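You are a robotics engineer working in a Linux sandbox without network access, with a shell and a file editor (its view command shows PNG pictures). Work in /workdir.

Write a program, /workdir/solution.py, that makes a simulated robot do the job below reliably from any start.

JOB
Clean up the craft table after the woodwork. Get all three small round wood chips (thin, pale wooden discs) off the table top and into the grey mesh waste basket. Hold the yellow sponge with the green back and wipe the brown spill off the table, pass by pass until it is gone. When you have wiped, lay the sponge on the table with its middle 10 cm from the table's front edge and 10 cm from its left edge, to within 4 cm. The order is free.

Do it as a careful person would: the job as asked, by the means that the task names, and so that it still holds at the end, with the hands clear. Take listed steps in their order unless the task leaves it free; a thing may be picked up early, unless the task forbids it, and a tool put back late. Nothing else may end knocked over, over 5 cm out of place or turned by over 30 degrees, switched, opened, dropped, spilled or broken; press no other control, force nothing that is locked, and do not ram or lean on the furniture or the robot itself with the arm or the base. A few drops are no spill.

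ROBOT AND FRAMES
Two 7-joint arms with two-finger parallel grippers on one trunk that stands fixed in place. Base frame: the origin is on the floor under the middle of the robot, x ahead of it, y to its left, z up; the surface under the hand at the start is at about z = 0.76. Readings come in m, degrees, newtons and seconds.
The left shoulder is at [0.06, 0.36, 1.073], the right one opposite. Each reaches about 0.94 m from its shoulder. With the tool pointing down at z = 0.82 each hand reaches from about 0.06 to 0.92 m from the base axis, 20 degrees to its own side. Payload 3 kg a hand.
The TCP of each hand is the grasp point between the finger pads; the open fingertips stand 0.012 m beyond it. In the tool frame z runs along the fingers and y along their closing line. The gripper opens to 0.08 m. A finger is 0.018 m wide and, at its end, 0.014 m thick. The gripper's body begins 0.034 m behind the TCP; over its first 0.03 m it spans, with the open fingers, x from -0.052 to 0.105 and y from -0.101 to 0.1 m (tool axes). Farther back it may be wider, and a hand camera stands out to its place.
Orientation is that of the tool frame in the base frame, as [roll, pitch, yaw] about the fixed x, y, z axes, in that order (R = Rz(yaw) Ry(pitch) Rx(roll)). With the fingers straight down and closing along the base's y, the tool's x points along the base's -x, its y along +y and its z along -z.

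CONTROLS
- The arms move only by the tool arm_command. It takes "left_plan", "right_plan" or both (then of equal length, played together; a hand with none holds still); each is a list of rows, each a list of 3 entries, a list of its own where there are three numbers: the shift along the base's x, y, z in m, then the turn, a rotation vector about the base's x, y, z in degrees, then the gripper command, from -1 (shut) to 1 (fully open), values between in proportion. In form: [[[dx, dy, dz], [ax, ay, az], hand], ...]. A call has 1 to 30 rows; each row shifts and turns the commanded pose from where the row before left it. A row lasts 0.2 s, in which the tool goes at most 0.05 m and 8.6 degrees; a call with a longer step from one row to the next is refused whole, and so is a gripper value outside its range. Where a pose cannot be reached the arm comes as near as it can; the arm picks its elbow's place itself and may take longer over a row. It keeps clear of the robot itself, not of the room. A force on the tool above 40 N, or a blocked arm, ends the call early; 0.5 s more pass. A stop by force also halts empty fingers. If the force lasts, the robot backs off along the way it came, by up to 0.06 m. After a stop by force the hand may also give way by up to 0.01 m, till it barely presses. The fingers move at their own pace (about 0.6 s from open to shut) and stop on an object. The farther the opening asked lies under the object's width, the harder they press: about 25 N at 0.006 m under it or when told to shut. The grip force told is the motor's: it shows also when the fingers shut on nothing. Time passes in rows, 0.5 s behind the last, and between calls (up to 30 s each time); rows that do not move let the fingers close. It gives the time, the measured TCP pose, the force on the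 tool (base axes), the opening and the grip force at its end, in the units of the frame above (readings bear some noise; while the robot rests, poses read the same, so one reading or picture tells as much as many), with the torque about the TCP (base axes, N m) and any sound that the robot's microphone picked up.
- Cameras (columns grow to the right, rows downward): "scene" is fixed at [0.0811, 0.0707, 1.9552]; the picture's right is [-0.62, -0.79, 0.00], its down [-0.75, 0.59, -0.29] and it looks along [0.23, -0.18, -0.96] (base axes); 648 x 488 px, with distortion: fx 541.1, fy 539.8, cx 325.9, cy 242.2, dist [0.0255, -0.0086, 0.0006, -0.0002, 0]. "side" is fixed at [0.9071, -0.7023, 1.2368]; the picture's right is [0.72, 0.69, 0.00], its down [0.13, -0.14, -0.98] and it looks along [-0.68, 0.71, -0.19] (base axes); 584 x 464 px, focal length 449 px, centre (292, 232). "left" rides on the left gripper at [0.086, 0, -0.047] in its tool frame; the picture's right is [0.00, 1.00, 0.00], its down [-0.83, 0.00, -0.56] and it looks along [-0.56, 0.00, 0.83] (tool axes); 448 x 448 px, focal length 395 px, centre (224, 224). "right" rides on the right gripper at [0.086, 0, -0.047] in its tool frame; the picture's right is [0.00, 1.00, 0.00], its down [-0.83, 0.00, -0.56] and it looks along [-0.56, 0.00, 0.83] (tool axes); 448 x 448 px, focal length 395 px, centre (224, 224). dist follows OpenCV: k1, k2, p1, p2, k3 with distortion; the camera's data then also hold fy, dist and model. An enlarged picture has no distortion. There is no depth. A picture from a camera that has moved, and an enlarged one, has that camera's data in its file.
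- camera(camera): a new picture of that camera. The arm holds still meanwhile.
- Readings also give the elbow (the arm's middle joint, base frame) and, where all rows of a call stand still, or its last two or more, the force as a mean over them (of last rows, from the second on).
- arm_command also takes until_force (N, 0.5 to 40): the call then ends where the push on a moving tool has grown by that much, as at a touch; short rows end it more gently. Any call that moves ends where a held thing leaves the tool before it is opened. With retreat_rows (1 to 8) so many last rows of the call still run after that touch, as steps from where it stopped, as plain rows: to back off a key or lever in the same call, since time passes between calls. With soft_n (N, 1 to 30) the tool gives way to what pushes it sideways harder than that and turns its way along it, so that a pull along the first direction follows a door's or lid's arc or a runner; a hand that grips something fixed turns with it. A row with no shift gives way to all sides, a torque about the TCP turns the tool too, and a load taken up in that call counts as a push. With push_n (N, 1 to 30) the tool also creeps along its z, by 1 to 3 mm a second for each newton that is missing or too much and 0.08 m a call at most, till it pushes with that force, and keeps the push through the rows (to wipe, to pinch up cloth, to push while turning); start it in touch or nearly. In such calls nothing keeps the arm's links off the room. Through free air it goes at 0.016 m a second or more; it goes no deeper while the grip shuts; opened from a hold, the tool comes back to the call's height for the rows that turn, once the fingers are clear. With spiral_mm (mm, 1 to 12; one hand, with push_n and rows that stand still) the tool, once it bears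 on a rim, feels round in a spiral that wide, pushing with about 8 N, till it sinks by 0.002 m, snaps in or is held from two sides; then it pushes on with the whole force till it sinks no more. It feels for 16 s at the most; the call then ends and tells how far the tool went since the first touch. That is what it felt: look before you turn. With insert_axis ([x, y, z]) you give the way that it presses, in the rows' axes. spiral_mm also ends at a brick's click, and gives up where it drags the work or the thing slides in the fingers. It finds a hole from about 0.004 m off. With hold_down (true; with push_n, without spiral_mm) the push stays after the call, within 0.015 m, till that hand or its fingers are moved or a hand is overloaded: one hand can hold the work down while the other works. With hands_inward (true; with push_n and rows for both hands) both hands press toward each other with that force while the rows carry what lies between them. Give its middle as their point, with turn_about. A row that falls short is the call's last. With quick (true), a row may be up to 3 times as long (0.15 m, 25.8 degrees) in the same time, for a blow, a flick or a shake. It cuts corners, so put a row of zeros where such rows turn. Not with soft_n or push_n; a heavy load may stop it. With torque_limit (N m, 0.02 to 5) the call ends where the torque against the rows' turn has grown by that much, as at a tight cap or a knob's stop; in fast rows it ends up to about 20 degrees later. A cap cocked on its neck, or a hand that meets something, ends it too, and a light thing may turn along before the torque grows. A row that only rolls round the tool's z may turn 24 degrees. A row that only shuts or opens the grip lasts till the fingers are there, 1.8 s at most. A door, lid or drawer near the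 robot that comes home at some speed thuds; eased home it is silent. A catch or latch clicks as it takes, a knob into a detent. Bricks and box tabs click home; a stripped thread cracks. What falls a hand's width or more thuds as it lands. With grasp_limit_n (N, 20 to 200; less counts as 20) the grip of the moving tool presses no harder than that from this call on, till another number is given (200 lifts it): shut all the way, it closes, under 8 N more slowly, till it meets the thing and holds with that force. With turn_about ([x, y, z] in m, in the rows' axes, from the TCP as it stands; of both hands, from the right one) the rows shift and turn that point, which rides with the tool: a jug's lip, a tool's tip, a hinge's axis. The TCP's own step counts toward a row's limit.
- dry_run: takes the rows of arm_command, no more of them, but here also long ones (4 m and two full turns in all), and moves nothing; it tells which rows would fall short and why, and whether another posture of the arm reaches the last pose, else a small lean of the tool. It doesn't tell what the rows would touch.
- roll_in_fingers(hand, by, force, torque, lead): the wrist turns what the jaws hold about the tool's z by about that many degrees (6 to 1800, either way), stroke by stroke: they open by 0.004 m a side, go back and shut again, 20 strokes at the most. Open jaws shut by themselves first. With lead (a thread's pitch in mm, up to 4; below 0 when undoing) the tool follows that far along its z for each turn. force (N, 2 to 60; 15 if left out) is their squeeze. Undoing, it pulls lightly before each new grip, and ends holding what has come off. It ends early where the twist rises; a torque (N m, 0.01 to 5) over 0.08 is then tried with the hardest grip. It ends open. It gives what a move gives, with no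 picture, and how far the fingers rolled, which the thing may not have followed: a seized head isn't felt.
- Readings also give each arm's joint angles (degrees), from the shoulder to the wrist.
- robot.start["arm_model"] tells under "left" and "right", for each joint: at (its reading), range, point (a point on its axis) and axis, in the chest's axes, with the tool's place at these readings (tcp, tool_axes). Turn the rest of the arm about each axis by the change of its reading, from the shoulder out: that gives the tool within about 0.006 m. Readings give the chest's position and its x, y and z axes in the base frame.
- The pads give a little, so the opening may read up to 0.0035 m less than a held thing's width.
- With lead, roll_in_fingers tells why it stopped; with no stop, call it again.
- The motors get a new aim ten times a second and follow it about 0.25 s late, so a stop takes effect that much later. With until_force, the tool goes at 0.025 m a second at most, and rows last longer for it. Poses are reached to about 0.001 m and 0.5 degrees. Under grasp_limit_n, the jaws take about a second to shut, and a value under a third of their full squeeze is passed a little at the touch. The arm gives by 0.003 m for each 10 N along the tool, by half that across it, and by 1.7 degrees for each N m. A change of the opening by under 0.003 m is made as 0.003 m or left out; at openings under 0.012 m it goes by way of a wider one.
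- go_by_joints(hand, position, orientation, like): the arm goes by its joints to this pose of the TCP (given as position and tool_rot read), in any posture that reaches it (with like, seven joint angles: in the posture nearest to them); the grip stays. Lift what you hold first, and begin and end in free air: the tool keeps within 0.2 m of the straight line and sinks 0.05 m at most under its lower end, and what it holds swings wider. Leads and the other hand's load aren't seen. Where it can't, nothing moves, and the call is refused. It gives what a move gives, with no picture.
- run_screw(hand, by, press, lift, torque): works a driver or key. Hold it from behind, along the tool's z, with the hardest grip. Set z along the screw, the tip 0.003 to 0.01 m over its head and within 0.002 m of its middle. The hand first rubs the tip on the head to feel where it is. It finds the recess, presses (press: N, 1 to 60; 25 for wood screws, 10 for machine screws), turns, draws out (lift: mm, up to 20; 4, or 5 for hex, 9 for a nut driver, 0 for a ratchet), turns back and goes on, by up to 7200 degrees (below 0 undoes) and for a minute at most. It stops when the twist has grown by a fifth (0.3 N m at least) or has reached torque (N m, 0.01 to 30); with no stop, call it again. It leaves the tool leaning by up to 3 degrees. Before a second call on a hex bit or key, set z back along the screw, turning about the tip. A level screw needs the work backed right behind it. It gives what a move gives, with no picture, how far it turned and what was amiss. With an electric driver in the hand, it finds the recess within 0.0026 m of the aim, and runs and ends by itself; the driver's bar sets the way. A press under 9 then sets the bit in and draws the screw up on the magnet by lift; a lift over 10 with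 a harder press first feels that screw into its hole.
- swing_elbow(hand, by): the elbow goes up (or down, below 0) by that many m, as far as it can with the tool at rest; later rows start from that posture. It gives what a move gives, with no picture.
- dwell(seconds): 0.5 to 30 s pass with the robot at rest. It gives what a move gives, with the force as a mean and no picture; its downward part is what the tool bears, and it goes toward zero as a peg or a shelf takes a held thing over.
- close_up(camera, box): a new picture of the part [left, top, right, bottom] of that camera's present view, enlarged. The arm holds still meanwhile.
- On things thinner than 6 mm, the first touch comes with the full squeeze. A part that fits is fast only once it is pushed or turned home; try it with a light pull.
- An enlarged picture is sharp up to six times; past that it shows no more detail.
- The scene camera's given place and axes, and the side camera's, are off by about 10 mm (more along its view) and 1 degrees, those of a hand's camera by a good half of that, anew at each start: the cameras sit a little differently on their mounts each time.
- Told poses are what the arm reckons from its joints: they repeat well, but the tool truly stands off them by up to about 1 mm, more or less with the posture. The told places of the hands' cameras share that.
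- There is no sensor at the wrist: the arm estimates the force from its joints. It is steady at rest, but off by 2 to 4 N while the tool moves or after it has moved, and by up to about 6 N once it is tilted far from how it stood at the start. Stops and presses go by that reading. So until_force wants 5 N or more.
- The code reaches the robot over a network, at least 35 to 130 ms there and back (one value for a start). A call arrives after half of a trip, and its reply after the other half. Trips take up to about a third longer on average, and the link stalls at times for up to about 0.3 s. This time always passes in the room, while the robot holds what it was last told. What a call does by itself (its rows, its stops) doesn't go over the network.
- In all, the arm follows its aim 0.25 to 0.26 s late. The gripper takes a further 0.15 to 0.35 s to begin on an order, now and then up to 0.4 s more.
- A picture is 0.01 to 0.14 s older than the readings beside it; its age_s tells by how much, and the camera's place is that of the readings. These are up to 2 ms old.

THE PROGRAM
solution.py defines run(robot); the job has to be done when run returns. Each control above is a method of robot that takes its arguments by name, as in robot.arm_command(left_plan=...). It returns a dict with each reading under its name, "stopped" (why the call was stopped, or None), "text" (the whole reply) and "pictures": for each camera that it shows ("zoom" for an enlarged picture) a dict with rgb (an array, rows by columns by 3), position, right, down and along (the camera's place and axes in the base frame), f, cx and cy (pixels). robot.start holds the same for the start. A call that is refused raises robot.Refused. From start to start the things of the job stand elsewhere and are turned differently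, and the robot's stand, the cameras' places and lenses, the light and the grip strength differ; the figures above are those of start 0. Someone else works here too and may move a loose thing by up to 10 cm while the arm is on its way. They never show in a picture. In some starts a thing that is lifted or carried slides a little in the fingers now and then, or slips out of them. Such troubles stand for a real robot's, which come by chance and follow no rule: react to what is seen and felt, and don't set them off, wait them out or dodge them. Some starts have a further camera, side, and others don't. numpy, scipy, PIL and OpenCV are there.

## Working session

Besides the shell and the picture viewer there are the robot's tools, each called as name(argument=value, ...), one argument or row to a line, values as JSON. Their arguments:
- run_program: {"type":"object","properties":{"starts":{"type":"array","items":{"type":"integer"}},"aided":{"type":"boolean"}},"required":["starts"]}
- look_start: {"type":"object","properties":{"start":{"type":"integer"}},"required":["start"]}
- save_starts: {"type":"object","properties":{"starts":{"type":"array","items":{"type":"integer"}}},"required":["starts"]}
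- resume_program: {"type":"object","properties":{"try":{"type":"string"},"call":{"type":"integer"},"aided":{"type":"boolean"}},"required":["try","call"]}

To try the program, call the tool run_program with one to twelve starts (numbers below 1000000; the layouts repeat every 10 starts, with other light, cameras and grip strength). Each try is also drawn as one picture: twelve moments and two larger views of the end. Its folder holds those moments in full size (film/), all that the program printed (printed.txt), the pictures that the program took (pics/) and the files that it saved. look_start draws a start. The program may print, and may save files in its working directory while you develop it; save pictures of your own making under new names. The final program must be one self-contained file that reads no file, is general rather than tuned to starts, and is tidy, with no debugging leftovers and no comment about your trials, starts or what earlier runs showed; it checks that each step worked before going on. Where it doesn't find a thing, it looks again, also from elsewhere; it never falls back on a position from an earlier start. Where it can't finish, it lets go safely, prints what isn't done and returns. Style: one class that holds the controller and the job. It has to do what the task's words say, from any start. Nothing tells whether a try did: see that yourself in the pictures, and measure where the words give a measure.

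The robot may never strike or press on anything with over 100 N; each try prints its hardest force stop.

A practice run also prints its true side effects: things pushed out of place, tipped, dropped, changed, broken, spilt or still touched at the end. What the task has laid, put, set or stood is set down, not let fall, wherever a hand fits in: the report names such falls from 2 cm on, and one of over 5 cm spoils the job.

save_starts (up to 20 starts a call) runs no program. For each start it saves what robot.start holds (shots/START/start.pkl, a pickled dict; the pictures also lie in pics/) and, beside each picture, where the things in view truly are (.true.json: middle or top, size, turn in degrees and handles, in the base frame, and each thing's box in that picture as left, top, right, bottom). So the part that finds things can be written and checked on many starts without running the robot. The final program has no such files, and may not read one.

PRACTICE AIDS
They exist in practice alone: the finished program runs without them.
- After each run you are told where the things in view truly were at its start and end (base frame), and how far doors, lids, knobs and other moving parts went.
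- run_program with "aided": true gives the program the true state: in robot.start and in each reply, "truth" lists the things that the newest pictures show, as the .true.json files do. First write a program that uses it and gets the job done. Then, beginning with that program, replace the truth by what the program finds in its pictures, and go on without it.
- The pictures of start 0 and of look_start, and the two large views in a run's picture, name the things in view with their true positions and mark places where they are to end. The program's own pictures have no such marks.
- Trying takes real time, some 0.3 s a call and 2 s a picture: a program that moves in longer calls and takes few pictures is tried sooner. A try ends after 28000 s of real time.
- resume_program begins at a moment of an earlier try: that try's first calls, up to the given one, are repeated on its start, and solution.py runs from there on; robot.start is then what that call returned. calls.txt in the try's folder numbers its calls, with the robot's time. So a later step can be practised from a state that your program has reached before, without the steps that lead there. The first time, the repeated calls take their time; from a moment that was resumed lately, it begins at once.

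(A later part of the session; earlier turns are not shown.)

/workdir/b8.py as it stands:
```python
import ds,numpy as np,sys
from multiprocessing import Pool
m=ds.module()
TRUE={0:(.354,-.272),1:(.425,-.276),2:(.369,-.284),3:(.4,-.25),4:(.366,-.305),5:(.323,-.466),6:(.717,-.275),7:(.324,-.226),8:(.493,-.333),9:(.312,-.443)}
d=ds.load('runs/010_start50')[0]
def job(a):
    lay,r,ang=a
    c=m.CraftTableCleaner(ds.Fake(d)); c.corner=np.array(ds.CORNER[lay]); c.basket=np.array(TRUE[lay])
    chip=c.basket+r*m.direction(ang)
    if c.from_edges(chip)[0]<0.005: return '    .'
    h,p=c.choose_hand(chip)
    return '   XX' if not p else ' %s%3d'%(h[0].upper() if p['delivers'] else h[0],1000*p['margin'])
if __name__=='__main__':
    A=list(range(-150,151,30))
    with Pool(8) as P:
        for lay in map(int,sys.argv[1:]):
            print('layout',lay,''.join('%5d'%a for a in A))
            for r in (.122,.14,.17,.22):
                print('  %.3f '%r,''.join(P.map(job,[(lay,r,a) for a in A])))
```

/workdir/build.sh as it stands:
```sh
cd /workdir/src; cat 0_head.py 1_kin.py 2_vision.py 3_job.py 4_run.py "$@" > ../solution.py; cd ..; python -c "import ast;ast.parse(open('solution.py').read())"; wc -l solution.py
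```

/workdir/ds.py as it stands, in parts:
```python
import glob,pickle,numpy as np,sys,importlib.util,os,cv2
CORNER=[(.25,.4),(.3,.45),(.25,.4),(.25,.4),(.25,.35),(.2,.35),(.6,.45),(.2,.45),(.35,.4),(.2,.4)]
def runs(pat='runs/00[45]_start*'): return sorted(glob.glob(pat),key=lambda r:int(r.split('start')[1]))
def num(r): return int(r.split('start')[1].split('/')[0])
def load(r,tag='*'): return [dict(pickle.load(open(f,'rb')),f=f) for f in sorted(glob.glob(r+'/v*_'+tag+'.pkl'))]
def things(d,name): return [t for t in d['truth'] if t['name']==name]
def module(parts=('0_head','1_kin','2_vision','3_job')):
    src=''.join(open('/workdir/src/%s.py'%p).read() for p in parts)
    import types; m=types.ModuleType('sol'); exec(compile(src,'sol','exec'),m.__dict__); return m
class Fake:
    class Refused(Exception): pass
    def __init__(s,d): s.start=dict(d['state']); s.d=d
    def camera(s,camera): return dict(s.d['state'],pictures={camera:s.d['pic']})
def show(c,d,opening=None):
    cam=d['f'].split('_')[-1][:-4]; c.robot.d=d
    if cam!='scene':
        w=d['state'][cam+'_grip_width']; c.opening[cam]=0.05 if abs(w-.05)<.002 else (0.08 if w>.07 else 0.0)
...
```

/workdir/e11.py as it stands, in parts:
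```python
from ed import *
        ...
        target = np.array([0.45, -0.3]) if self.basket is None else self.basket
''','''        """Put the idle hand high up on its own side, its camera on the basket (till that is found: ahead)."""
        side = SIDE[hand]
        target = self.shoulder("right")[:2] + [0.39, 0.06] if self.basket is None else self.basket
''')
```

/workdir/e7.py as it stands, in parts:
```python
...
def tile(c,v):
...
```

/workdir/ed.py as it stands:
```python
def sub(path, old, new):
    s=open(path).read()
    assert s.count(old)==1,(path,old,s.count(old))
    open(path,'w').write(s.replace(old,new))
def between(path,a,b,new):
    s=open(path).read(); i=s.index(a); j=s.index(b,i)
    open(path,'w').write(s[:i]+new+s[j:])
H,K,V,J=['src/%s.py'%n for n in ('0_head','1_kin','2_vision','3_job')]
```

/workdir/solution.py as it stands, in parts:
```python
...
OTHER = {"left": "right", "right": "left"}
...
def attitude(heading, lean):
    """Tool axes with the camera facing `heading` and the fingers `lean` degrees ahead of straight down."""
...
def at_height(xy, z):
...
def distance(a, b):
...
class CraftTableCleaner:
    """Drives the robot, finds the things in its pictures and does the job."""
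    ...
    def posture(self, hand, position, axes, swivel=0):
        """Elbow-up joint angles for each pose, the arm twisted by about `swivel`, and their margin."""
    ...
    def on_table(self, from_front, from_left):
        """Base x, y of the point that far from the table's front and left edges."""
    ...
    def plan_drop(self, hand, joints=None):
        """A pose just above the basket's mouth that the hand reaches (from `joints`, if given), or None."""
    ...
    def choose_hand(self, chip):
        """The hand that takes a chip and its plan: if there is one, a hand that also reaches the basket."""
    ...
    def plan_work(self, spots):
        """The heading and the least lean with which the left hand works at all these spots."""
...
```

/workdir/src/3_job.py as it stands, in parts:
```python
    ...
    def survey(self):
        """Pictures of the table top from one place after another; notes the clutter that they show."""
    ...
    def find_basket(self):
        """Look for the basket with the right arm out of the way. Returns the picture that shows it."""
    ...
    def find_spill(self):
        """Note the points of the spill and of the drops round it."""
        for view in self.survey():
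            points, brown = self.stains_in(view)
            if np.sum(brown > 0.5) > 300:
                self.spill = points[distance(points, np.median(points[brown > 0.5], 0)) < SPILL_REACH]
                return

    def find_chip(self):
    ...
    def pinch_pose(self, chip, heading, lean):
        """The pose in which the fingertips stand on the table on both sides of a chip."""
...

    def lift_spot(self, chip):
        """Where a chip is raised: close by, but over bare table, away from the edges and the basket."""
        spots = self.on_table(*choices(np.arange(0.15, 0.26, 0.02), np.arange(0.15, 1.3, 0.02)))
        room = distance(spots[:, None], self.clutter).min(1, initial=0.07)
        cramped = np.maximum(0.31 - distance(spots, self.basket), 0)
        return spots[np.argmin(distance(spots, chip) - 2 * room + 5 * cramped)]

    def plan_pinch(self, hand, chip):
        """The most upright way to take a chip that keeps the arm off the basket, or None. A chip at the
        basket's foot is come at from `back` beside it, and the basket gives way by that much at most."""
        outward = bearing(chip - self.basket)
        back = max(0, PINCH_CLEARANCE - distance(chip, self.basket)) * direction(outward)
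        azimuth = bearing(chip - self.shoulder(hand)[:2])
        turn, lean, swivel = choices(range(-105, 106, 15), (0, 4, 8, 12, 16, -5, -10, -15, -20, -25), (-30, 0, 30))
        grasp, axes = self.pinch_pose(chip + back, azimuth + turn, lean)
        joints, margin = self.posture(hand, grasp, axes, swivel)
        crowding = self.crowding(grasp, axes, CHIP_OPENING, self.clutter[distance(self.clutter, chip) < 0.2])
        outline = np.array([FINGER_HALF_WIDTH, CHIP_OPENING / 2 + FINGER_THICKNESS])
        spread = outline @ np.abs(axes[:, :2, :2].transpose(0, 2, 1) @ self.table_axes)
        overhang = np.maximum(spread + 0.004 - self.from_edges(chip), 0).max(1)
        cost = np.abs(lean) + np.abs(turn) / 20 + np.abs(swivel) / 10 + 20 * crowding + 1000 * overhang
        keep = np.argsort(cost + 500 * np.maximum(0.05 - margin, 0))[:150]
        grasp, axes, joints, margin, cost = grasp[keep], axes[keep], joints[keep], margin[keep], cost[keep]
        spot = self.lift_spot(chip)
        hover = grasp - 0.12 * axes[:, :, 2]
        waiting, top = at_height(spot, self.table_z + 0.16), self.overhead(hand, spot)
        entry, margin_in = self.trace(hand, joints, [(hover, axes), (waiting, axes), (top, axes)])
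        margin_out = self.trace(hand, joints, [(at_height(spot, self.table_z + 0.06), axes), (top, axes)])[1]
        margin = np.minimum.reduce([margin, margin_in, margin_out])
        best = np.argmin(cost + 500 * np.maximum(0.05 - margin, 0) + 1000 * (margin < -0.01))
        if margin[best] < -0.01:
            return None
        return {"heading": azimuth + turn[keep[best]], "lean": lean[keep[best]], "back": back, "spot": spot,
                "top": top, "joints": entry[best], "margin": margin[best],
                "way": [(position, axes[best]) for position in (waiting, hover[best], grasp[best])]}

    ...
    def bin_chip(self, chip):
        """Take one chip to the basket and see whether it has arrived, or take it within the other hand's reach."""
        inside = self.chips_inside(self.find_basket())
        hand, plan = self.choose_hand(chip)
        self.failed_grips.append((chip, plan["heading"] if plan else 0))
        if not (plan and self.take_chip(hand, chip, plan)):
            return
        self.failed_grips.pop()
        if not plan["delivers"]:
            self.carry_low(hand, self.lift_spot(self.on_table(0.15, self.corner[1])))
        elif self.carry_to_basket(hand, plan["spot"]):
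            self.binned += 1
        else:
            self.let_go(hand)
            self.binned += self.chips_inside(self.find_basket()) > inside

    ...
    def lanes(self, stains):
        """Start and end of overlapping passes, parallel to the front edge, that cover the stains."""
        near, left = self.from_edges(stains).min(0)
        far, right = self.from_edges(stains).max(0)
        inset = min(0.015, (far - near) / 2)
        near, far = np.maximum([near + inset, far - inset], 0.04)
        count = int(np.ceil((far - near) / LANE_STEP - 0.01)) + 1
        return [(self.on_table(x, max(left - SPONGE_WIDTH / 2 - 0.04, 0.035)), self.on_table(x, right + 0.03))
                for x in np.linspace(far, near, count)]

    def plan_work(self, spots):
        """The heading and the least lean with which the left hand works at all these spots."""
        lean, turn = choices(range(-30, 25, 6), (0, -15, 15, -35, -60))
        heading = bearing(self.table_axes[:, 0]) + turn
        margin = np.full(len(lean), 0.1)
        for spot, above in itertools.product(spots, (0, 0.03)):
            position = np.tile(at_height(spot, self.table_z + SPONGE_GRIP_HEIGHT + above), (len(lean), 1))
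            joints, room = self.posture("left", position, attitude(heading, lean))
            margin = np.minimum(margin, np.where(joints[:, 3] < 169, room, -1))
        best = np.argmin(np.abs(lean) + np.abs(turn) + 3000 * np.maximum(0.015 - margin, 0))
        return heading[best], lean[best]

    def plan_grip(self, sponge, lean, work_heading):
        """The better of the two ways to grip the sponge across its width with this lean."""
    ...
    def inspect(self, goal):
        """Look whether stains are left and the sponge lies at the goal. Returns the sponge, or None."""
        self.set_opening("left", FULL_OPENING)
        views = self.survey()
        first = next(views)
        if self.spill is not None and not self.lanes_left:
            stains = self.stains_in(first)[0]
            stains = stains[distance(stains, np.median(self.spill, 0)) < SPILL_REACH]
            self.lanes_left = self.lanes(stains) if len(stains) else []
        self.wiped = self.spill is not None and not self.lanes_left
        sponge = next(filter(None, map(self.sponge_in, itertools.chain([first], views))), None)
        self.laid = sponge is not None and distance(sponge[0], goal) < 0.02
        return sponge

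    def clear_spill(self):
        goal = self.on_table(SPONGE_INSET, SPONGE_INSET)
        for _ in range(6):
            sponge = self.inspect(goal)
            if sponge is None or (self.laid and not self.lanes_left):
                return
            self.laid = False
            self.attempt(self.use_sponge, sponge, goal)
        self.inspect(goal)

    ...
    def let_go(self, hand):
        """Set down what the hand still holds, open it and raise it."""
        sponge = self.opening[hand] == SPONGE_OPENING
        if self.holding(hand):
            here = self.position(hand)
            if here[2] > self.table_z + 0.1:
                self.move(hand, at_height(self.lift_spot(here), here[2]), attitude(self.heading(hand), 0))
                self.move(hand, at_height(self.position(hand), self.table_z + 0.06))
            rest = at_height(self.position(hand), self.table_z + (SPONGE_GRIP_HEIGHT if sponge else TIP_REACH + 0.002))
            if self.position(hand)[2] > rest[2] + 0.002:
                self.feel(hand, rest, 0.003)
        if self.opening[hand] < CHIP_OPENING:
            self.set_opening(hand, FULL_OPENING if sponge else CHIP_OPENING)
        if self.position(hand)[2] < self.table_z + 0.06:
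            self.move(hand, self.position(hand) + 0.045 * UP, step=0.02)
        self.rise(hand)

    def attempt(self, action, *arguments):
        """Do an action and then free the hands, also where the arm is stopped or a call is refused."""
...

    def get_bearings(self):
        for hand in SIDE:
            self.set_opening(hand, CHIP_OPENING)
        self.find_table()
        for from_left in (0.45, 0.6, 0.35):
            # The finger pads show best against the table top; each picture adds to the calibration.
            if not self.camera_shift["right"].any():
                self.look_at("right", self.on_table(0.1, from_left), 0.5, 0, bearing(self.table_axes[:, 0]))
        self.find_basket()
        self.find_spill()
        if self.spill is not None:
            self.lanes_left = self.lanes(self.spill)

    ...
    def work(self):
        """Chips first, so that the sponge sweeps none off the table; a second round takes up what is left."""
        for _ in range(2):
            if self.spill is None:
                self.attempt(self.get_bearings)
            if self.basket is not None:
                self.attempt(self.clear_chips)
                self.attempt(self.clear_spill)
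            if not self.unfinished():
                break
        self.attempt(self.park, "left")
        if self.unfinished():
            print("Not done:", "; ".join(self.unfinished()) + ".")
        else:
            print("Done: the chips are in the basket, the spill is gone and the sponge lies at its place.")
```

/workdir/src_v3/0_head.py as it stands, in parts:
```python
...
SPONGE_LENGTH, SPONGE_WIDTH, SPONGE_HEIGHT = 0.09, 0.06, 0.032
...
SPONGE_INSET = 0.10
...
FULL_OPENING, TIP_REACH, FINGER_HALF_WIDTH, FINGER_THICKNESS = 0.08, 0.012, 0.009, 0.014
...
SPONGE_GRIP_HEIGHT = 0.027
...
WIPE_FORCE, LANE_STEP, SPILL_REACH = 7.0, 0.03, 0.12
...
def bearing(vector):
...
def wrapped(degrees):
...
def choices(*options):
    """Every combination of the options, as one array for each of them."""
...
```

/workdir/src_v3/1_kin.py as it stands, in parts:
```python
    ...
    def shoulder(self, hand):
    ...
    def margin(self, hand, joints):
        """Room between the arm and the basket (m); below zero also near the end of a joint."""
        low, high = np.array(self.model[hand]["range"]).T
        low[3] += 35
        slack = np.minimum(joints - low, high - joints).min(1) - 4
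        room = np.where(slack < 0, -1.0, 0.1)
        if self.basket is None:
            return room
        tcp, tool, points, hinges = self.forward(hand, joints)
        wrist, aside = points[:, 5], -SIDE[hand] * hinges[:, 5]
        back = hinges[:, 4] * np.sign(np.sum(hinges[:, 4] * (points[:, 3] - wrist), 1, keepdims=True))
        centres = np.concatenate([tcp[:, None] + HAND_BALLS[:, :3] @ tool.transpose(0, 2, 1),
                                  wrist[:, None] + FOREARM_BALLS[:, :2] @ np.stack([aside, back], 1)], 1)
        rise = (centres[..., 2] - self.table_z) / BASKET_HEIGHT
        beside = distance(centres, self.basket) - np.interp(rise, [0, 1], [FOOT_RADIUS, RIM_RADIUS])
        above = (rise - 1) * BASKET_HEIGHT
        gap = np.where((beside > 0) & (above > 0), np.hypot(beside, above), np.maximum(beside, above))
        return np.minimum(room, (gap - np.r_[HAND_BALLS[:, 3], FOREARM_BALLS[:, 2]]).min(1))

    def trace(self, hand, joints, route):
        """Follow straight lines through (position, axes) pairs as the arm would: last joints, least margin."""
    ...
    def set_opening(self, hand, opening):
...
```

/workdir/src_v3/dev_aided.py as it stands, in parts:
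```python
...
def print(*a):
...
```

```bash
cd /workdir; python - <<'EOF'
s=open('e11.py').read()
s=s.replace('''its camera on the basket (till that is found: ahead)."""''','''its camera on the basket or, at first, on the right half."""''').replace('[0.39, 0.06]','[0.4, 0]')
open('e11.py','w').write(s)
EOF
python e11.py; sh build.sh; awk 'length > 120 {print FILENAME": "FNR": "length}' solution.py
cat > b9.py <<'EOF'
import ds,numpy as np,sys,itertools,time
from multiprocessing import Pool
m=ds.module()
d=ds.load('runs/011_start60')[0]
def job(seed):
    g=np.random.default_rng(seed)
    c=m.CraftTableCleaner(ds.Fake(d))
    c.corner=np.array([g.choice([.2,.2,.25,.25,.3,.35,.4,.45,.5,.55,.6,.65]),g.choice([.3,.35,.4,.45,.5])])
    c.basket=c.on_table(g.uniform(.1,.15),g.uniform(.62,.86))
    out=[]
    while True:
        chip=c.on_table(g.uniform(.012,.27),g.uniform(.2,.56))
        if m.distance(chip,c.basket)>.18: break
    t=time.process_time()
    h,p=c.choose_hand(chip)
    t=time.process_time()-t
    msg=''
    if not p: msg='NOPLAN'
    elif not p['delivers']: msg='relay by %s, other delivers %s'%(h,c.plan_drop(m.OTHER[h]) is not None)
    elif p['margin']<0.005 or h=='right': msg='%s margin %.3f'%(h,p['margin'])
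    sp=c.on_table(g.uniform(.1,.25),g.uniform(.09,.4)); goal=c.on_table(.1,.1)
    s0=c.on_table(g.uniform(.06,.2),g.uniform(.15,.4))
    st=s0+np.array([[-.045,-.045],[.045,.045]])
    lanes=c.lanes(st)
    spots=[sp,goal,*itertools.chain(*lanes)]
    hd,ln=c.plan_work(spots)
    mg=1
    for s in spots:
        j,r=c.posture('left',m.at_height(s,.787)[None],m.attitude(np.array([hd]),np.array([ln])))
        mg=min(mg,r[0] if j[0,3]<169 else -1)
    if mg<0.005 or abs(hd)>1: msg+=' | wipe margin %.3f heading %d lean %d spill %s sponge %s'%(mg,hd,ln,np.round(s0,2),np.round(sp,2))
    return seed,c.corner,c.basket,chip,msg,t
if __name__=='__main__':
    with Pool(8) as P: R=P.map(job,range(300))
    for s,co,b,ch,msg,t in sorted(R,key=lambda r:tuple(r[1])):
        if msg: print(s,co,np.round(b,2),np.round(ch,2),msg)
    print(max(r[-1] for r in R))
EOF
OMP_NUM_THREADS=1 OPENBLAS_NUM_THREADS=1 python b9.py
```

```text
979 solution.py
81 [0.2 0.4] [ 0.31 -0.44] [0.37 0.04]  | wipe margin -1.000 heading 0 lean 0 spill [0.27 0.18] sponge [0.38 0.17]
160 [0.2 0.4] [ 0.33 -0.31] [ 0.38 -0.03]  | wipe margin 0.100 heading -35 lean -30 spill [0.26 0.13] sponge [0.35 0.2 ]
251 [0.2 0.4] [ 0.34 -0.27] [ 0.31 -0.02]  | wipe margin 0.096 heading -15 lean -30 spill [0.28 0.14] sponge [0.34 0.25]
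37 [0.2  0.45] [ 0.33 -0.19] [0.39 0.14]  | wipe margin -1.000 heading 0 lean 0 spill [0.27 0.25] sponge [0.37 0.06]
77 [0.2  0.45] [ 0.33 -0.23] [0.3  0.14]  | wipe margin -1.000 heading 0 lean 0 spill [0.27 0.21] sponge [0.36 0.11]
97 [0.2  0.45] [ 0.32 -0.29] [0.46 0.19]  | wipe margin -1.000 heading 0 lean 0 spill [0.27 0.21] sponge [0.41 0.35]
293 [0.2  0.45] [ 0.34 -0.24] [0.45 0.19]  | wipe margin 0.017 heading 15 lean -24 spill [0.33 0.07] sponge [0.36 0.16]
79 [0.2 0.5] [ 0.3  -0.34] [0.22 0.27] right margin 0.100
116 [0.25 0.3 ] [ 0.39 -0.55] [ 0.51 -0.08] right margin 0.100
54 [0.25 0.35] [ 0.38 -0.29] [0.41 0.12]  | wipe margin 0.028 heading -60 lean 12 spill [ 0.33 -0.03] sponge [0.42 0.05]
231 [0.25 0.4 ] [ 0.39 -0.26] [0.37 0.  ]  | wipe margin -0.009 heading -35 lean -12 spill [0.33 0.02] sponge [0.41 0.11]
286 [0.25 0.4 ] [ 0.39 -0.24] [ 0.34 -0.03]  | wipe margin 0.009 heading 15 lean -18 spill [0.35 0.06] sponge [0.48 0.19]
203 [0.25 0.45] [ 0.37 -0.19] [0.32 0.14]  | wipe margin 0.019 heading 15 lean -12 spill [0.37 0.12] sponge [0.48 0.17]
120 [0.25 0.5 ] [ 0.35 -0.18] [0.43 0.09]  | wipe margin 0.048 heading -60 lean 24 spill [0.36 0.11] sponge [0.43 0.24]
36 [0.3 0.3] [ 0.42 -0.53] [ 0.42 -0.15] right margin 0.100
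184 [0.3 0.3] [ 0.43 -0.53] [ 0.5  -0.19] right margin 0.100
250 [0.3  0.35] [ 0.43 -0.29] [0.37 0.14]  | wipe margin 0.023 heading -60 lean 0 spill [ 0.43 -0.01] sponge [0.52 0.21]
102 [0.35 0.3 ] [ 0.48 -0.52] [ 0.44 -0.15] right margin 0.100
188 [0.35 0.3 ] [ 0.49 -0.52] [ 0.52 -0.16] right margin 0.100
150 [0.4 0.3] [ 0.55 -0.51] [ 0.5  -0.15] right margin 0.100
129 [0.4  0.35] [ 0.51 -0.49] [ 0.64 -0.13] right margin 0.100
230 [0.45 0.3 ] [ 0.58 -0.54] [ 0.72 -0.04] right margin 0.100
12 [0.45 0.35] [ 0.6  -0.32] [0.51 0.02]  | wipe margin 0.015 heading -15 lean 12 spill [ 0.53 -0.02] sponge [0.58 0.05]
238 [0.45 0.4 ] [ 0.59 -0.45] [ 0.61 -0.1 ] right margin 0.100
44 [0.5 0.3] [ 0.61 -0.42] [0.76 0.04] right margin 0.100
85 [0.5 0.3] [ 0.62 -0.43] [ 0.64 -0.22] right margin 0.051
242 [0.5 0.3] [ 0.64 -0.42] [ 0.54 -0.15] right margin 0.052
285 [0.5 0.3] [ 0.61 -0.55] [ 0.52 -0.01] right margin 0.100
8 [0.5  0.35] [ 0.65 -0.35] [ 0.72 -0.16] right margin 0.036
91 [0.5  0.35] [ 0.65 -0.47] [ 0.59 -0.15] right margin 0.090
209 [0.5  0.35] [ 0.63 -0.43] [0.51 0.1 ] right margin 0.100
246 [0.5  0.35] [ 0.62 -0.46] [ 0.7  -0.13] right margin 0.100
265 [0.5  0.35] [ 0.6  -0.46] [ 0.7  -0.14] right margin 0.095
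235 [0.5 0.4] [ 0.6  -0.24] [ 0.6  -0.02]  | wipe margin -0.001 heading -60 lean 24 spill [0.64 0.  ] sponge [0.72 0.09]
82 [0.5 0.5] [ 0.64 -0.17] [0.76 0.15]  | wipe margin 0.018 heading -35 lean 12 spill [0.6  0.11] sponge [0.74 0.34]
153 [0.5 0.5] [ 0.63 -0.15] [0.73 0.16]  | wipe margin 0.018 heading -60 lean 12 spill [0.64 0.12] sponge [0.74 0.29]
3 [0.55 0.3 ] [ 0.66 -0.51] [0.71 0.07] right margin 0.100
53 [0.55 0.3 ] [ 0.69 -0.4 ] [0.8  0.06] relay by left, other delivers True | wipe margin 0.029 heading -35 lean 24 spill [ 0.71 -0.1 ] sponge [ 0.75 -0.04]
167 [0.55 0.3 ] [ 0.68 -0.46] [ 0.6  -0.19] right margin 0.049 | wipe margin -1.000 heading 0 lean 0 spill [ 0.72 -0.08] sponge [0.71 0.09]
171 [0.55 0.3 ] [ 0.69 -0.45] [ 0.63 -0.2 ] right margin 0.055
173 [0.55 0.3 ] [ 0.68 -0.39] [ 0.69 -0.02] right margin 0.100
182 [0.55 0.3 ] [ 0.67 -0.43] [ 0.64 -0.18] right margin 0.052
239 [0.55 0.3 ] [ 0.66 -0.49] [ 0.67 -0.22] right margin 0.050
237 [0.55 0.4 ] [ 0.65 -0.27] [ 0.77 -0.1 ] NOPLAN
170 [0.55 0.45] [ 0.7  -0.38] [0.81 0.18] relay by left, other delivers True
192 [0.55 0.45] [ 0.68 -0.17] [0.73 0.15]  | wipe margin 0.018 heading -35 lean 18 spill [0.65 0.11] sponge [0.75 0.32]
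257 [0.55 0.45] [ 0.69 -0.3 ] [ 0.8  -0.09] right margin 0.011
299 [0.55 0.45] [ 0.67 -0.18] [0.75 0.02]  | wipe margin 0.009 heading -60 lean 24 spill [0.63 0.05] sponge [0.73 0.34]
100 [0.55 0.5 ] [ 0.68 -0.19] [0.72 0.02]  | wipe margin 0.017 heading -35 lean 0 spill [0.64 0.1 ] sponge [0.79 0.2 ]
32 [0.6 0.3] [ 0.73 -0.41] [ 0.7  -0.15] right margin 0.056 | wipe margin -1.000 heading 0 lean 0 spill [ 0.75 -0.06] sponge [ 0.85 -0.09]
132 [0.6 0.3] [ 0.74 -0.5 ] [ 0.84 -0.2 ] right margin 0.051 | wipe margin -1.000 heading 0 lean 0 spill [ 0.79 -0.09] sponge [0.79 0.04]
2 [0.6  0.35] [ 0.71 -0.47] [ 0.64 -0.07] right margin 0.100
18 [0.6  0.35] [ 0.74 -0.34] [ 0.76 -0.08] right margin 0.046
20 [0.6  0.35] [ 0.72 -0.3 ] [0.75 0.  ]  | wipe margin -1.000 heading 0 lean 0 spill [0.8  0.03] sponge [0.71 0.23]
263 [0.6  0.35] [ 0.71 -0.29] [0.76 0.03]  | wipe margin 0.018 heading -60 lean 18 spill [ 0.72 -0.03] sponge [0.72 0.13]
33 [0.6 0.4] [ 0.73 -0.44] [ 0.68 -0.01] right margin 0.100
89 [0.6 0.4] [ 0.74 -0.4 ] [0.62 0.01] right margin 0.100
169 [0.6 0.4] [ 0.74 -0.33] [0.79 0.13] relay by left, other delivers True
243 [0.6 0.4] [ 0.74 -0.42] [0.85 0.1 ] relay by left, other delivers True
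252 [0.6 0.4] [ 0.73 -0.41] [0.76 0.04] right margin 0.100
0 [0.6  0.45] [ 0.71 -0.18] [0.85 0.03] NOPLAN | wipe margin 0.023 heading -60 lean 18 spill [0.79 0.1 ] sponge [0.81 0.19]
80 [0.6  0.45] [ 0.7  -0.18] [0.77 0.04]  | wipe margin 0.018 heading -35 lean 18 spill [0.77 0.11] sponge [0.73 0.16]
124 [0.6  0.45] [ 0.74 -0.4 ] [0.8  0.01] right margin 0.100
225 [0.6  0.45] [ 0.72 -0.41] [0.67 0.01] right margin 0.100
226 [0.6  0.45] [ 0.74 -0.4 ] [0.83 0.03] relay by left, other delivers True
13 [0.6 0.5] [ 0.74 -0.31] [0.68 0.27] relay by left, other delivers True
208 [0.6 0.5] [ 0.73 -0.17] [ 0.82 -0.01] NOPLAN
215 [0.6 0.5] [ 0.7  -0.36] [0.83 0.11] relay by left, other delivers True
29 [0.65 0.3 ] [ 0.78 -0.44] [0.73 0.05] relay by left, other delivers True
136 [0.65 0.3 ] [ 0.75 -0.35] [0.72 0.04] relay by left, other delivers True | wipe margin -1.000 heading 0 lean 0 spill [0.73 0.12] sponge [0.87 0.05]
156 [0.65 0.3 ] [ 0.75 -0.34] [0.68 0.01] right margin 0.067 | wipe margin -1.000 heading 0 lean 0 spill [0.81 0.1 ] sponge [ 0.86 -0.08]
244 [0.65 0.3 ] [ 0.77 -0.4 ] [0.83 0.01] NOPLAN
71 [0.65 0.35] [ 0.78 -0.45] [0.83 0.08] relay by left, other delivers True
269 [0.65 0.35] [ 0.77 -0.33] [0.89 0.11] NOPLAN | wipe margin -1.000 heading 0 lean 0 spill [0.79 0.  ] sponge [0.88 0.19]
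39 [0.65 0.4 ] [ 0.78 -0.25] [ 0.74 -0.01]  | wipe margin 0.033 heading -60 lean 12 spill [0.74 0.01] sponge [0.87 0.26]
45 [0.65 0.4 ] [ 0.78 -0.4 ] [0.87 0.02] NOPLAN | wipe margin 0.100 heading -15 lean 24 spill [0.79 0.15] sponge [0.87 0.06]
99 [0.65 0.4 ] [ 0.78 -0.34] [ 0.91 -0.02] NOPLAN
143 [0.65 0.4 ] [ 0.8  -0.34] [ 0.83 -0.05] right margin 0.033
161 [0.65 0.4 ] [ 0.79 -0.28] [ 0.73 -0.01] relay by left, other delivers True
7 [0.65 0.45] [ 0.79 -0.36] [0.72 0.14] relay by left, other delivers True | wipe margin -1.000 heading 0 lean 0 spill [0.82 0.1 ] sponge [0.88 0.36]
15 [0.65 0.45] [ 0.79 -0.25] [0.67 0.04] relay by left, other delivers True
52 [0.65 0.45] [ 0.78 -0.29] [0.66 0.05] relay by left, other delivers True
86 [0.65 0.45] [ 0.76 -0.32] [0.76 0.12] relay by left, other delivers True | wipe margin 0.100 heading -15 lean 24 spill [0.73 0.2 ] sponge [0.87 0.06]
166 [0.65 0.45] [ 0.76 -0.34] [ 0.72 -0.09] right margin 0.050
271 [0.65 0.45] [ 0.79 -0.31] [0.73 0.18] relay by left, other delivers True
292 [0.65 0.45] [ 0.79 -0.35] [0.88 0.16] NOPLAN
179 [0.65 0.5 ] [ 0.8  -0.35] [0.7  0.04] relay by left, other delivers True
183 [0.65 0.5 ] [ 0.8  -0.29] [0.68 0.02] right margin 0.053
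194 [0.65 0.5 ] [ 0.79 -0.18] [0.79 0.13]  | wipe margin 0.016 heading -15 lean 24 spill [0.75 0.11] sponge [0.89 0.32]
197 [0.65 0.5 ] [ 0.79 -0.31] [0.81 0.18] relay by left, other delivers True | wipe margin 0.100 heading -15 lean 24 spill [0.71 0.35] sponge [0.88 0.11]
260 [0.65 0.5 ] [ 0.78 -0.29] [0.68 0.11] relay by left, other delivers True
287 [0.65 0.5 ] [ 0.79 -0.12] [0.91 0.15] NOPLAN | wipe margin 0.017 heading -15 lean 12 spill [0.74 0.18] sponge [0.84 0.41]
0.42747716
```

```bash
cd /workdir; for i in 0 1 2 3 4 5 6 7 8 9; do r=runs/011_start6$i; grep -m1 " lanes " $r/log.txt | sed -E 's/.*-> //; s/\| L.*//' ; grep -m1 plan_work $r/log.txt | sed -E 's/.*-> //; s/\| L.*//'; done; python - <<'EOF'
import ds
d=ds.load('runs/011_start60')[0]
print(d['state']['arm_model']['left']['range'], d['state']['arm_model']['right']['range'])
EOF
```

```text
(([0.367, 0.268], [0.367, 0.05]), ([0.343, 0.268], [0.343, 0.05]), ([0.319, 0.268], [0.319, 0.05])) 
(0.000, -18.000) 
(([0.419, 0.313], [0.422, 0.094]), ([0.395, 0.313], [0.398, 0.094]), ([0.37, 0.313], [0.373, 0.093])) 
(0.750, -6.000) 
(([0.366, 0.26], [0.37, 0.041]), ([0.342, 0.26], [0.346, 0.04]), ([0.318, 0.259], [0.322, 0.04])) 
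(1.000, -18.000) 
(([0.369, 0.254], [0.369, 0.054]), ([0.343, 0.254], [0.343, 0.054]), ([0.317, 0.254], [0.317, 0.054]), ([0.292, 0.254], [0.292, 0.054])) 
(0.000, -24.000) 
(([0.37, 0.212], [0.37, -0.007]), ([0.346, 0.212], [0.346, -0.007]), ([0.323, 0.212], [0.323, -0.007])) 
(0.000, -12.000) 
(([0.318, 0.215], [0.318, -0.003]), ([0.294, 0.215], [0.294, -0.003]), ([0.271, 0.215], [0.271, -0.003])) 
(0.000, -24.000) 
(([0.717, 0.318], [0.717, 0.116]), ([0.693, 0.318], [0.693, 0.116]), ([0.67, 0.318], [0.67, 0.116])) 
(0.000, 0.000) 
(([0.323, 0.32], [0.325, 0.108]), ([0.298, 0.32], [0.3, 0.107]), ([0.274, 0.319], [0.276, 0.107])) 
(0.500, -30.000) 
(([0.472, 0.267], [0.471, 0.05]), ([0.449, 0.267], [0.448, 0.05]), ([0.425, 0.267], [0.424, 0.05])) 
(-0.250, 0.000) 
(([0.375, 0.258], [0.374, 0.04]), ([0.349, 0.258], [0.348, 0.04]), ([0.323, 0.258], [0.322, 0.04]), ([0.297, 0.258], [0.296, 0.041]), ([0.27, 0.259], [0.269, 0.041])) 
(-0.250, -30.000) 
[[-164.0, 164.0], [-99.0, 99.0], [-164.0, 164.0], [6.0, 174.0], [-164.0, 164.0], [-33.0, 179.0], [-209.0, 119.0]] [[-164.0, 164.0], [-99.0, 99.0], [-164.0, 164.0], [6.0, 174.0], [-164.0, 164.0], [-33.0, 179.0], [-209.0, 119.0]]
```

```bash
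cd /workdir; cat > e12.py <<'EOF'
from ed import *
sub(J,'''        """Note the points of the spill and of the drops round it."""
''','''        """Note the points of the spill and of the drops round it, and the lanes that cover them."""
''')
sub(J,'''                self.spill = points[distance(points, np.median(points[brown > 0.5], 0)) < SPILL_REACH]
''','''                self.spill = points[distance(points, np.median(points[brown > 0.5], 0)) < SPILL_REACH]
                self.lanes_left = self.lanes(self.spill)
''')
sub(J,'''        self.find_basket()
        self.find_spill()
        if self.spill is not None:
            self.lanes_left = self.lanes(self.spill)
''','''        self.find_basket()
''')
sub(J,'''        goal = self.on_table(SPONGE_INSET, SPONGE_INSET)
        for _ in range(6):
''','''        """Wipe till no stain shows and the sponge is seen at its place."""
        self.set_opening("left", FULL_OPENING)
        if self.spill is None:
            self.find_spill()
        goal = self.on_table(SPONGE_INSET, SPONGE_INSET)
        for _ in range(6):
''')
sub(J,'''        self.set_opening("left", FULL_OPENING)
        views = self.survey()
''','''        views = self.survey()
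''')
sub(J,'''            if self.spill is None:
                self.attempt(self.get_bearings)
''','''            if self.basket is None:
                self.attempt(self.get_bearings)
''')
sub(J,'''    def get_bearings(self):
''','''    def get_bearings(self):
        """Calibrate both hand cameras and find the table and the basket."""
''')
between(J,'''        lean, turn = choices(range(-30, 25, 6)''','''        return heading[best], lean[best]''','''        lean, turn = choices(range(-36, 25, 6), (0, -15, 15, -35, -60))
        heading = bearing(self.table_axes[:, 0]) + turn
        cost = np.abs(lean) + np.abs(turn)
        for spot, above in itertools.product(spots, (0, 0.03)):
            position = np.tile(at_height(spot, TABLE_Z + SPONGE_GRIP_HEIGHT + above), (len(lean), 1))
            joints, margin = self.posture("left", position, attitude(heading, lean))
            cost += 3000 * np.maximum(0.015 - np.where(joints[:, 3] < 169, margin, -1), 0)
        best = np.argmin(cost)
''')
sub(J,'''np.maximum([near + inset, far - inset], 0.04)''','''np.maximum([near + inset, far - inset], SPONGE_LENGTH / 2 + 0.01)''')
sub(J,'''choices(range(-105, 106, 15), (0, 4''','''choices(range(-180, 180, 15), (0, 4''')
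EOF
python e12.py; sh build.sh; cat > b10.py <<'EOF'
import ds,numpy as np
m=ds.module(); d=ds.load('runs/011_start60')[0]
c=m.CraftTableCleaner(ds.Fake(d))
for lean in (-24,-30,-36):
  for y in (0.1,0.2,0.3,0.37):
    xs=np.arange(.22,.33,.01)
    P=np.array([[x,y,.817] for x in xs]); j,r=c.posture('left',P,m.attitude(np.zeros(len(xs)),lean))
    print(lean,y,' '.join('%4d%s'%(a,'*' if b<0 else ' ') for a,b in zip(j[:,3],r)), np.round(j[3]))
EOF
python b10.py
```

```text
981 solution.py
-24 0.1  161   160   158   157   156   155   154   152   151   149   148   147  [ 46.   5.   3. 158.  30.  38.  22.]
-24 0.2  172*  171*  170*  168   167   165   164   162   161   159   158   156  [ 35.  -3.   1. 169.  23.  37.  14.]
-24 0.3  180*  179*  177*  175*  173*  172*  170*  168   167   165   163   161  [ 15.  -9.  -0. 176.  10.  37.   6.]
-24 0.37  182*  180*  178*  176*  175*  173*  171*  169   168   166   164   162  [ -3. -10.   0. 177.  -2.  37.  -1.]
-30 0.1  158   157   155   154   153   151   150   149   147   146   144   143  [ 43.   7.   3. 155.  30.  44.  19.]
-30 0.2  169   168   166   165   163   162   160   159   157   155   154   152  [ 32.  -0.   1. 165.  23.  43.  12.]
-30 0.3  176*  174*  173*  171*  169   168   166   164   163   161   159   157  [ 13.  -5.   0. 172.  10.  43.   5.]
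-30 0.37  177*  176*  174*  172*  170*  169   167   165   163   162   160   158  [ -2.  -6.  -0. 173.  -2.  43.  -1.]
-36 0.1  155   153   152   151   149   148   147   145   144   142   141   139  [ 41.  10.   3. 151.  31.  51.  17.]
-36 0.2  165   164   162   161   159   158   156   155   153   151   150   148  [ 29.   3.   2. 161.  23.  50.  10.]
-36 0.3  172*  170*  169   167   165   164   162   160   158   157   155   153  [ 12.  -1.   0. 168.  10.  49.   4.]
-36 0.37  173*  172*  170*  168   166   165   163   161   159   158   156   154  [ -2.  -2.  -0. 169.  -2.  49.  -1.]
```

```bash
cd /workdir; cat > b9.py <<'EOF'
import ds,numpy as np,sys,itertools,time
from multiprocessing import Pool
m=ds.module()
d=ds.load('runs/011_start60')[0]
def job(seed):
    g=np.random.default_rng(seed)
    c=m.CraftTableCleaner(ds.Fake(d))
    L,R=c.shoulder('left'),c.shoulder('right')
    while True:
        c.corner=np.array([g.choice([.2,.2,.25,.25,.3,.35,.4,.45,.5,.55,.6,.65]),g.choice([.3,.35,.4,.45,.5])])
        c.basket=c.on_table(g.uniform(.1,.15),g.uniform(.62,.86))
        chip=c.on_table(g.uniform(.012,.27),g.uniform(.2,.6))
        sp=c.on_table(g.uniform(.1,.25),g.uniform(.09,.42)); goal=c.on_table(.1,.1)
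        s0=c.on_table(.095,.26)
        if m.distance(chip,c.basket)<.18 or m.distance(sp,c.basket)<.24: continue
        if min(m.distance(chip,L),m.distance(chip,R))>.8 or m.distance(sp,L)>.8 or m.distance(s0,L)>.78: continue
        break
    t=time.process_time()
    h,p=c.choose_hand(chip)
    t=time.process_time()-t
    msg=''
    if not p: msg='NOPLAN'
    else:
        turn=m.wrapped(p['heading']-m.bearing(chip-c.shoulder(h)[:2]))
        if not p['delivers']: msg='relay by %s, other delivers %s'%(h,c.plan_drop(m.OTHER[h]) is not None)
        elif p['margin']<0.005: msg='%s margin %.3f'%(h,p['margin'])
        elif c.plan_drop(h,p['joints'][None]) is None: msg='NO DROP from entry'
        if abs(turn)>106: msg+=' %s turn %d lean %d margin %.3f'%(h,turn,p['lean'],p['margin'])
    st=s0+np.array([[-.04,-.05],[.04,.055]])
    lanes=c.lanes(st)
    spots=[sp,goal,*itertools.chain(*lanes)]
    hd,ln=c.plan_work(spots)
    mg=1
    for s in spots:
        j,r=c.posture('left',m.at_height(s,.787)[None],m.attitude(np.array([hd]),np.array([ln])))
        mg=min(mg,r[0] if j[0,3]<169 else -1)
    ang=g.uniform(0,180); pg=c.plan_grip((sp,ang),ln,hd)
    ax=m.attitude(pg['heading'],ln); gr=m.at_height(sp,.787)
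    j,mg2=c.trace('left',pg['joints'][None],[(gr-.13*ax[:,2],ax),(gr,ax),(gr+[0,0,.025],ax),(m.at_height(lanes[0][0],.812),m.attitude(hd,ln))])
    if mg<0.005 or abs(hd)>1 or mg2[0]<0.005: msg+=' | wipe margin %.3f grip %.3f heading %d lean %d sponge %s %d'%(mg,mg2[0],hd,ln,np.round(sp,2),m.wrapped(pg['heading']))
    return seed,c.corner,c.basket,chip,msg,t
if __name__=='__main__':
    with Pool(8) as P: R=P.map(job,range(500))
    for s,co,b,ch,msg,t in sorted(R,key=lambda r:tuple(r[1])):
        if msg: print(s,co,np.round(b,2),np.round(ch,2),msg)
    print(max(r[-1] for r in R))
EOF
OMP_NUM_THREADS=1 OPENBLAS_NUM_THREADS=1 python b9.py
```

```text
493 [0.2 0.3] [ 0.3  -0.35] [ 0.41 -0.18]  | wipe margin 0.053 grip -0.001 heading 0 lean -18 sponge [ 0.36 -0.09] -96
211 [0.2 0.4] [ 0.32 -0.27] [0.38 0.07]  | wipe margin 0.088 grip -0.004 heading 0 lean -30 sponge [0.45 0.  ] -78
105 [0.25 0.45] [ 0.4  -0.19] [0.39 0.09]  | wipe margin 0.037 grip -0.007 heading 0 lean -18 sponge [0.38 0.07] -82
455 [0.5 0.4] [ 0.65 -0.23] [ 0.77 -0.08] NOPLAN
354 [0.5  0.45] [ 0.61 -0.22] [ 0.76 -0.09] NOPLAN
463 [0.5 0.5] [ 0.61 -0.19] [ 0.76 -0.03] left margin -0.004
170 [0.55 0.45] [ 0.7  -0.38] [0.81 0.18] relay by left, other delivers True
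257 [0.55 0.45] [ 0.69 -0.3 ] [ 0.8  -0.13] NOPLAN
169 [0.6 0.4] [ 0.74 -0.33] [0.79 0.12] relay by left, other delivers True
41 [0.6  0.45] [ 0.72 -0.32] [ 0.8  -0.09] right margin 0.001
13 [0.6 0.5] [ 0.74 -0.31] [0.68 0.27] relay by left, other delivers True
360 [0.6 0.5] [ 0.74 -0.34] [0.77 0.12]  right turn 165 lean -25 margin 0.100
29 [0.65 0.3 ] [ 0.78 -0.44] [0.73 0.05] relay by left, other delivers True
161 [0.65 0.4 ] [ 0.79 -0.28] [ 0.73 -0.04] relay by left, other delivers True
215 [0.65 0.4 ] [ 0.79 -0.3 ] [0.75 0.11] relay by left, other delivers True
15 [0.65 0.45] [ 0.79 -0.25] [0.67 0.02] relay by left, other delivers True
271 [0.65 0.45] [ 0.79 -0.31] [0.73 0.17] relay by left, other delivers True
489 [0.65 0.45] [ 0.79 -0.33] [0.76 0.18] relay by left, other delivers True
179 [0.65 0.5 ] [ 0.8  -0.35] [0.7  0.01] relay by left, other delivers True
260 [0.65 0.5 ] [ 0.78 -0.29] [0.68 0.09] relay by left, other delivers True
341 [0.65 0.5 ] [ 0.76 -0.35] [0.69 0.06] relay by left, other delivers True
0.49355918999999915
```

```bash
cd /workdir; cat > b11.py <<'EOF'
import ds,numpy as np
m=ds.module(); d=ds.load('runs/011_start60')[0]
c=m.CraftTableCleaner(ds.Fake(d))
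for co,b,ch in (((.5,.4),(.65,-.23),(.77,-.08)),((.5,.45),(.61,-.22),(.76,-.09)),((.55,.45),(.69,-.3),(.8,-.13))):
  c.corner,c.basket,chip=map(np.array,(co,b,ch))
  for hand in m.SIDE:
    az=m.bearing(chip-c.shoulder(hand)[:2])
    turn,lean,sw=m.choices(range(-180,180,15),(0,8,16,-10,-20,-25,-30,-35,-40),(-60,-30,0,30,60))
    g,ax=c.pinch_pose(chip,az+turn,lean)
    j,mg=c.posture(hand,g,ax,sw)
    o=np.argsort(-mg)[:5]
    print(hand,np.round(m.distance(chip,c.shoulder(hand)),3),[(int(turn[i]),int(lean[i]),int(sw[i]),round(mg[i],3)) for i in o])
    ok=(lean>=-25)&(np.abs(sw)<31); i=np.argmax(np.where(ok,mg,-2)); print('   present best',turn[i],lean[i],sw[i],round(mg[i],3),np.round(j[i]))
EOF
python b11.py
```

```text
left 0.835 [(135, -40, 0, np.float64(0.029)), (135, -40, 30, np.float64(0.029)), (120, -40, 30, np.float64(0.027)), (120, -40, 60, np.float64(0.027)), (120, -40, 0, np.float64(0.027))]
   present best 135.0 -25.0 -30.0 -0.009 [ 35.  74. -11.  49.  40.  46. 111.]
right 0.763 [(90, -40, -30, np.float64(0.017)), (90, -40, -60, np.float64(0.017)), (90, -40, 0, np.float64(0.017)), (90, -40, 30, np.float64(0.016)), (90, -35, -30, np.float64(0.013))]
   present best 75.0 -20.0 -30.0 0.007 [ 39.  73. -27.  51.   8.  67. -72.]
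left 0.832 [(120, -40, 0, np.float64(0.037)), (120, -40, 30, np.float64(0.037)), (120, -40, 60, np.float64(0.037)), (120, -40, -30, np.float64(0.034)), (120, -40, -60, np.float64(0.033))]
   present best -30.0 16.0 30.0 -0.017 [ 20.  76.  24.  47. -18.  47. -28.]
right 0.75 [(75, -30, -60, np.float64(0.021)), (75, -30, -30, np.float64(0.02)), (75, -25, -60, np.float64(0.016)), (75, -25, -30, np.float64(0.011)), (60, -20, -60, np.float64(0.011))]
   present best 75.0 -25.0 -30.0 0.011 [ 42.  71. -29.  55.   5.  67. -69.]
left 0.887 [(-180, 0, -60, np.float64(-1.0)), (-180, 0, -30, np.float64(-1.0)), (-180, 0, 0, np.float64(-1.0)), (-180, 0, 30, np.float64(-1.0)), (-180, 0, 60, np.float64(-1.0))]
   present best -180.0 0.0 -30.0 -1.0 [  35.   91.  -12.   11.   13.   79. -181.]
right 0.775 [(90, -35, 0, np.float64(0.037)), (90, -35, 30, np.float64(0.037)), (90, -35, -60, np.float64(0.037)), (90, -35, -30, np.float64(0.037)), (90, -30, -30, np.float64(0.032))]
   present best 90.0 -25.0 0.0 0.027 [ 27.  70.  -8.  53. -20.  62. -74.]
```

```bash
cd /workdir; cat > e13.py <<'EOF'
from ed import *
between(J,'''    def lift_spot(self, chip):''','''    def plan_pinch''','''    def lift_spot(self, hand, chip):
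        """Where a chip is raised: close by and in reach, over bare table, away from the edges and the basket."""
        spots = self.on_table(*choices(np.arange(0.15, 0.26, 0.02), np.arange(0.15, 1.3, 0.02)))
        room = distance(spots[:, None], self.clutter).min(1, initial=0.07)
        cramped = np.maximum(0.31 - distance(spots, self.basket), 0)
        stretched = np.maximum(distance(spots, self.shoulder(hand)) - 0.74, 0)
        return spots[np.argmin(distance(spots, chip) - 2 * room + 5 * cramped + 4 * stretched)]

''')
sub(J,'spot = self.lift_spot(chip)','spot = self.lift_spot(hand, chip)')
sub(J,'self.lift_spot(self.on_table(0.15, self.corner[1]))','self.lift_spot(OTHER[hand], self.on_table(0.15, self.corner[1]))')
sub(J,'self.lift_spot(here)','self.lift_spot(hand, here)')
EOF
python e13.py; sh build.sh; OMP_NUM_THREADS=1 OPENBLAS_NUM_THREADS=1 python b9.py;  OMP_NUM_THREADS=1 python b8.py 0 5 6 8
```

```text
982 solution.py
493 [0.2 0.3] [ 0.3  -0.35] [ 0.41 -0.18]  | wipe margin 0.053 grip -0.001 heading 0 lean -18 sponge [ 0.36 -0.09] -96
211 [0.2 0.4] [ 0.32 -0.27] [0.38 0.07]  | wipe margin 0.088 grip -0.004 heading 0 lean -30 sponge [0.45 0.  ] -78
105 [0.25 0.45] [ 0.4  -0.19] [0.39 0.09]  | wipe margin 0.037 grip -0.007 heading 0 lean -18 sponge [0.38 0.07] -82
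455 [0.5 0.4] [ 0.65 -0.23] [ 0.77 -0.08] right margin -0.008
354 [0.5  0.45] [ 0.61 -0.22] [ 0.76 -0.09] right margin -0.004
170 [0.55 0.45] [ 0.7  -0.38] [0.81 0.18] relay by left, other delivers True
169 [0.6 0.4] [ 0.74 -0.33] [0.79 0.12] relay by left, other delivers True
13 [0.6 0.5] [ 0.74 -0.31] [0.68 0.27] relay by left, other delivers True
360 [0.6 0.5] [ 0.74 -0.34] [0.77 0.12]  right turn 165 lean -25 margin 0.055
161 [0.65 0.4 ] [ 0.79 -0.28] [ 0.73 -0.04] relay by left, other delivers True
15 [0.65 0.45] [ 0.79 -0.25] [0.67 0.02] relay by left, other delivers True
271 [0.65 0.45] [ 0.79 -0.31] [0.73 0.17]  right turn 165 lean -25 margin 0.042
489 [0.65 0.45] [ 0.79 -0.33] [0.76 0.18] relay by left, other delivers True
260 [0.65 0.5 ] [ 0.78 -0.29] [0.68 0.09] relay by left, other delivers True
0.4687377299999973
layout 0  -150 -120  -90  -60  -30    0   30   60   90  120  150
  0.122      .   XX   XX   XX   XX   XX   XX L  1 L  1 L  0    .
  0.140      .   XX   XX   XX   XX   XX   XX L  1 L  1 L  0    .
  0.170      .   XX   XX   XX   XX   XX   XX L  5 L  6 L -7    .
  0.220      .    . R 32 R 29 R 31 R 19 R 33 L 52 L 56    .    .
layout 5  -150 -120  -90  -60  -30    0   30   60   90  120  150
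  0.122     XX   XX   XX   XX   XX   XX R -9 L  0 L  1 L  1 L -7
  0.140      .   XX   XX   XX   XX   XX R -7 L  0 L  1 L  1    .
  0.170      .   XX   XX   XX   XX   XX R -3 L  5 L  6 L  6    .
  0.220      . R 25 R 32 R 26 R 29 R 12 R 34 L 48 L 55 L 48    .
layout 6  -150 -120  -90  -60  -30    0   30   60   90  120  150
  0.122   R -8 R  1   XX   XX   XX   XX   XX   XX L  6 L  1 L -1
  0.140      . R  1   XX   XX   XX   XX   XX   XX L  6 L  1    .
  0.170      . R  6   XX   XX   XX   XX   XX   XX L 11 L  6    .
  0.220      . R  3 R  6 R  0   XX   XX   XX R  4 L 52 L 41    .
layout 8  -150 -120  -90  -60  -30    0   30   60   90  120  150
  0.122     XX   XX   XX   XX   XX   XX   XX L  0 L  0 R  1 L  0
  0.140     XX   XX   XX   XX   XX   XX   XX L  0 L  0 R  0 L  0
  0.170      .   XX   XX   XX   XX   XX R -9 L  5 L  5 L  5    .
  0.220      . R 29 R 16 R  4 R -4 R -8 R 27 L 45 L 52 L 45    .
```

```bash
cd /workdir; cat src/dev_log.py > src/dev_y.py; cat >> src/dev_y.py <<'EOF'

# force: reversed pinch headings where possible, steepest wipe lean on near stands
_choices = choices
_mode = {"rev": True}
def choices(*o):
    if _mode["rev"] and isinstance(o[0], range) and o[0] == range(-180, 180, 15): return _choices((120, 135, 150, 165, -180, -165), (-20, -25), o[2])
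    if isinstance(o[0], range) and o[0] == range(-36, 25, 6) and _mode.get("near"): return _choices((-36,), o[1])
    return _choices(*o)
_ch = CraftTableCleaner.choose_hand
def _ch2(self, chip):
    _mode["near"] = self.corner[0] < 0.3
    _mode["rev"] = sum(distance(chip, p) < 0.02 for p, _ in self.failed_grips) < 2
    r = _ch(self, chip)
    if r[1] is None:
        _mode["rev"] = False
        r = _ch(self, chip)
    return r
CraftTableCleaner.choose_hand = _ch2
EOF
sh build.sh dev_y.py
```

```text
1035 solution.py
```

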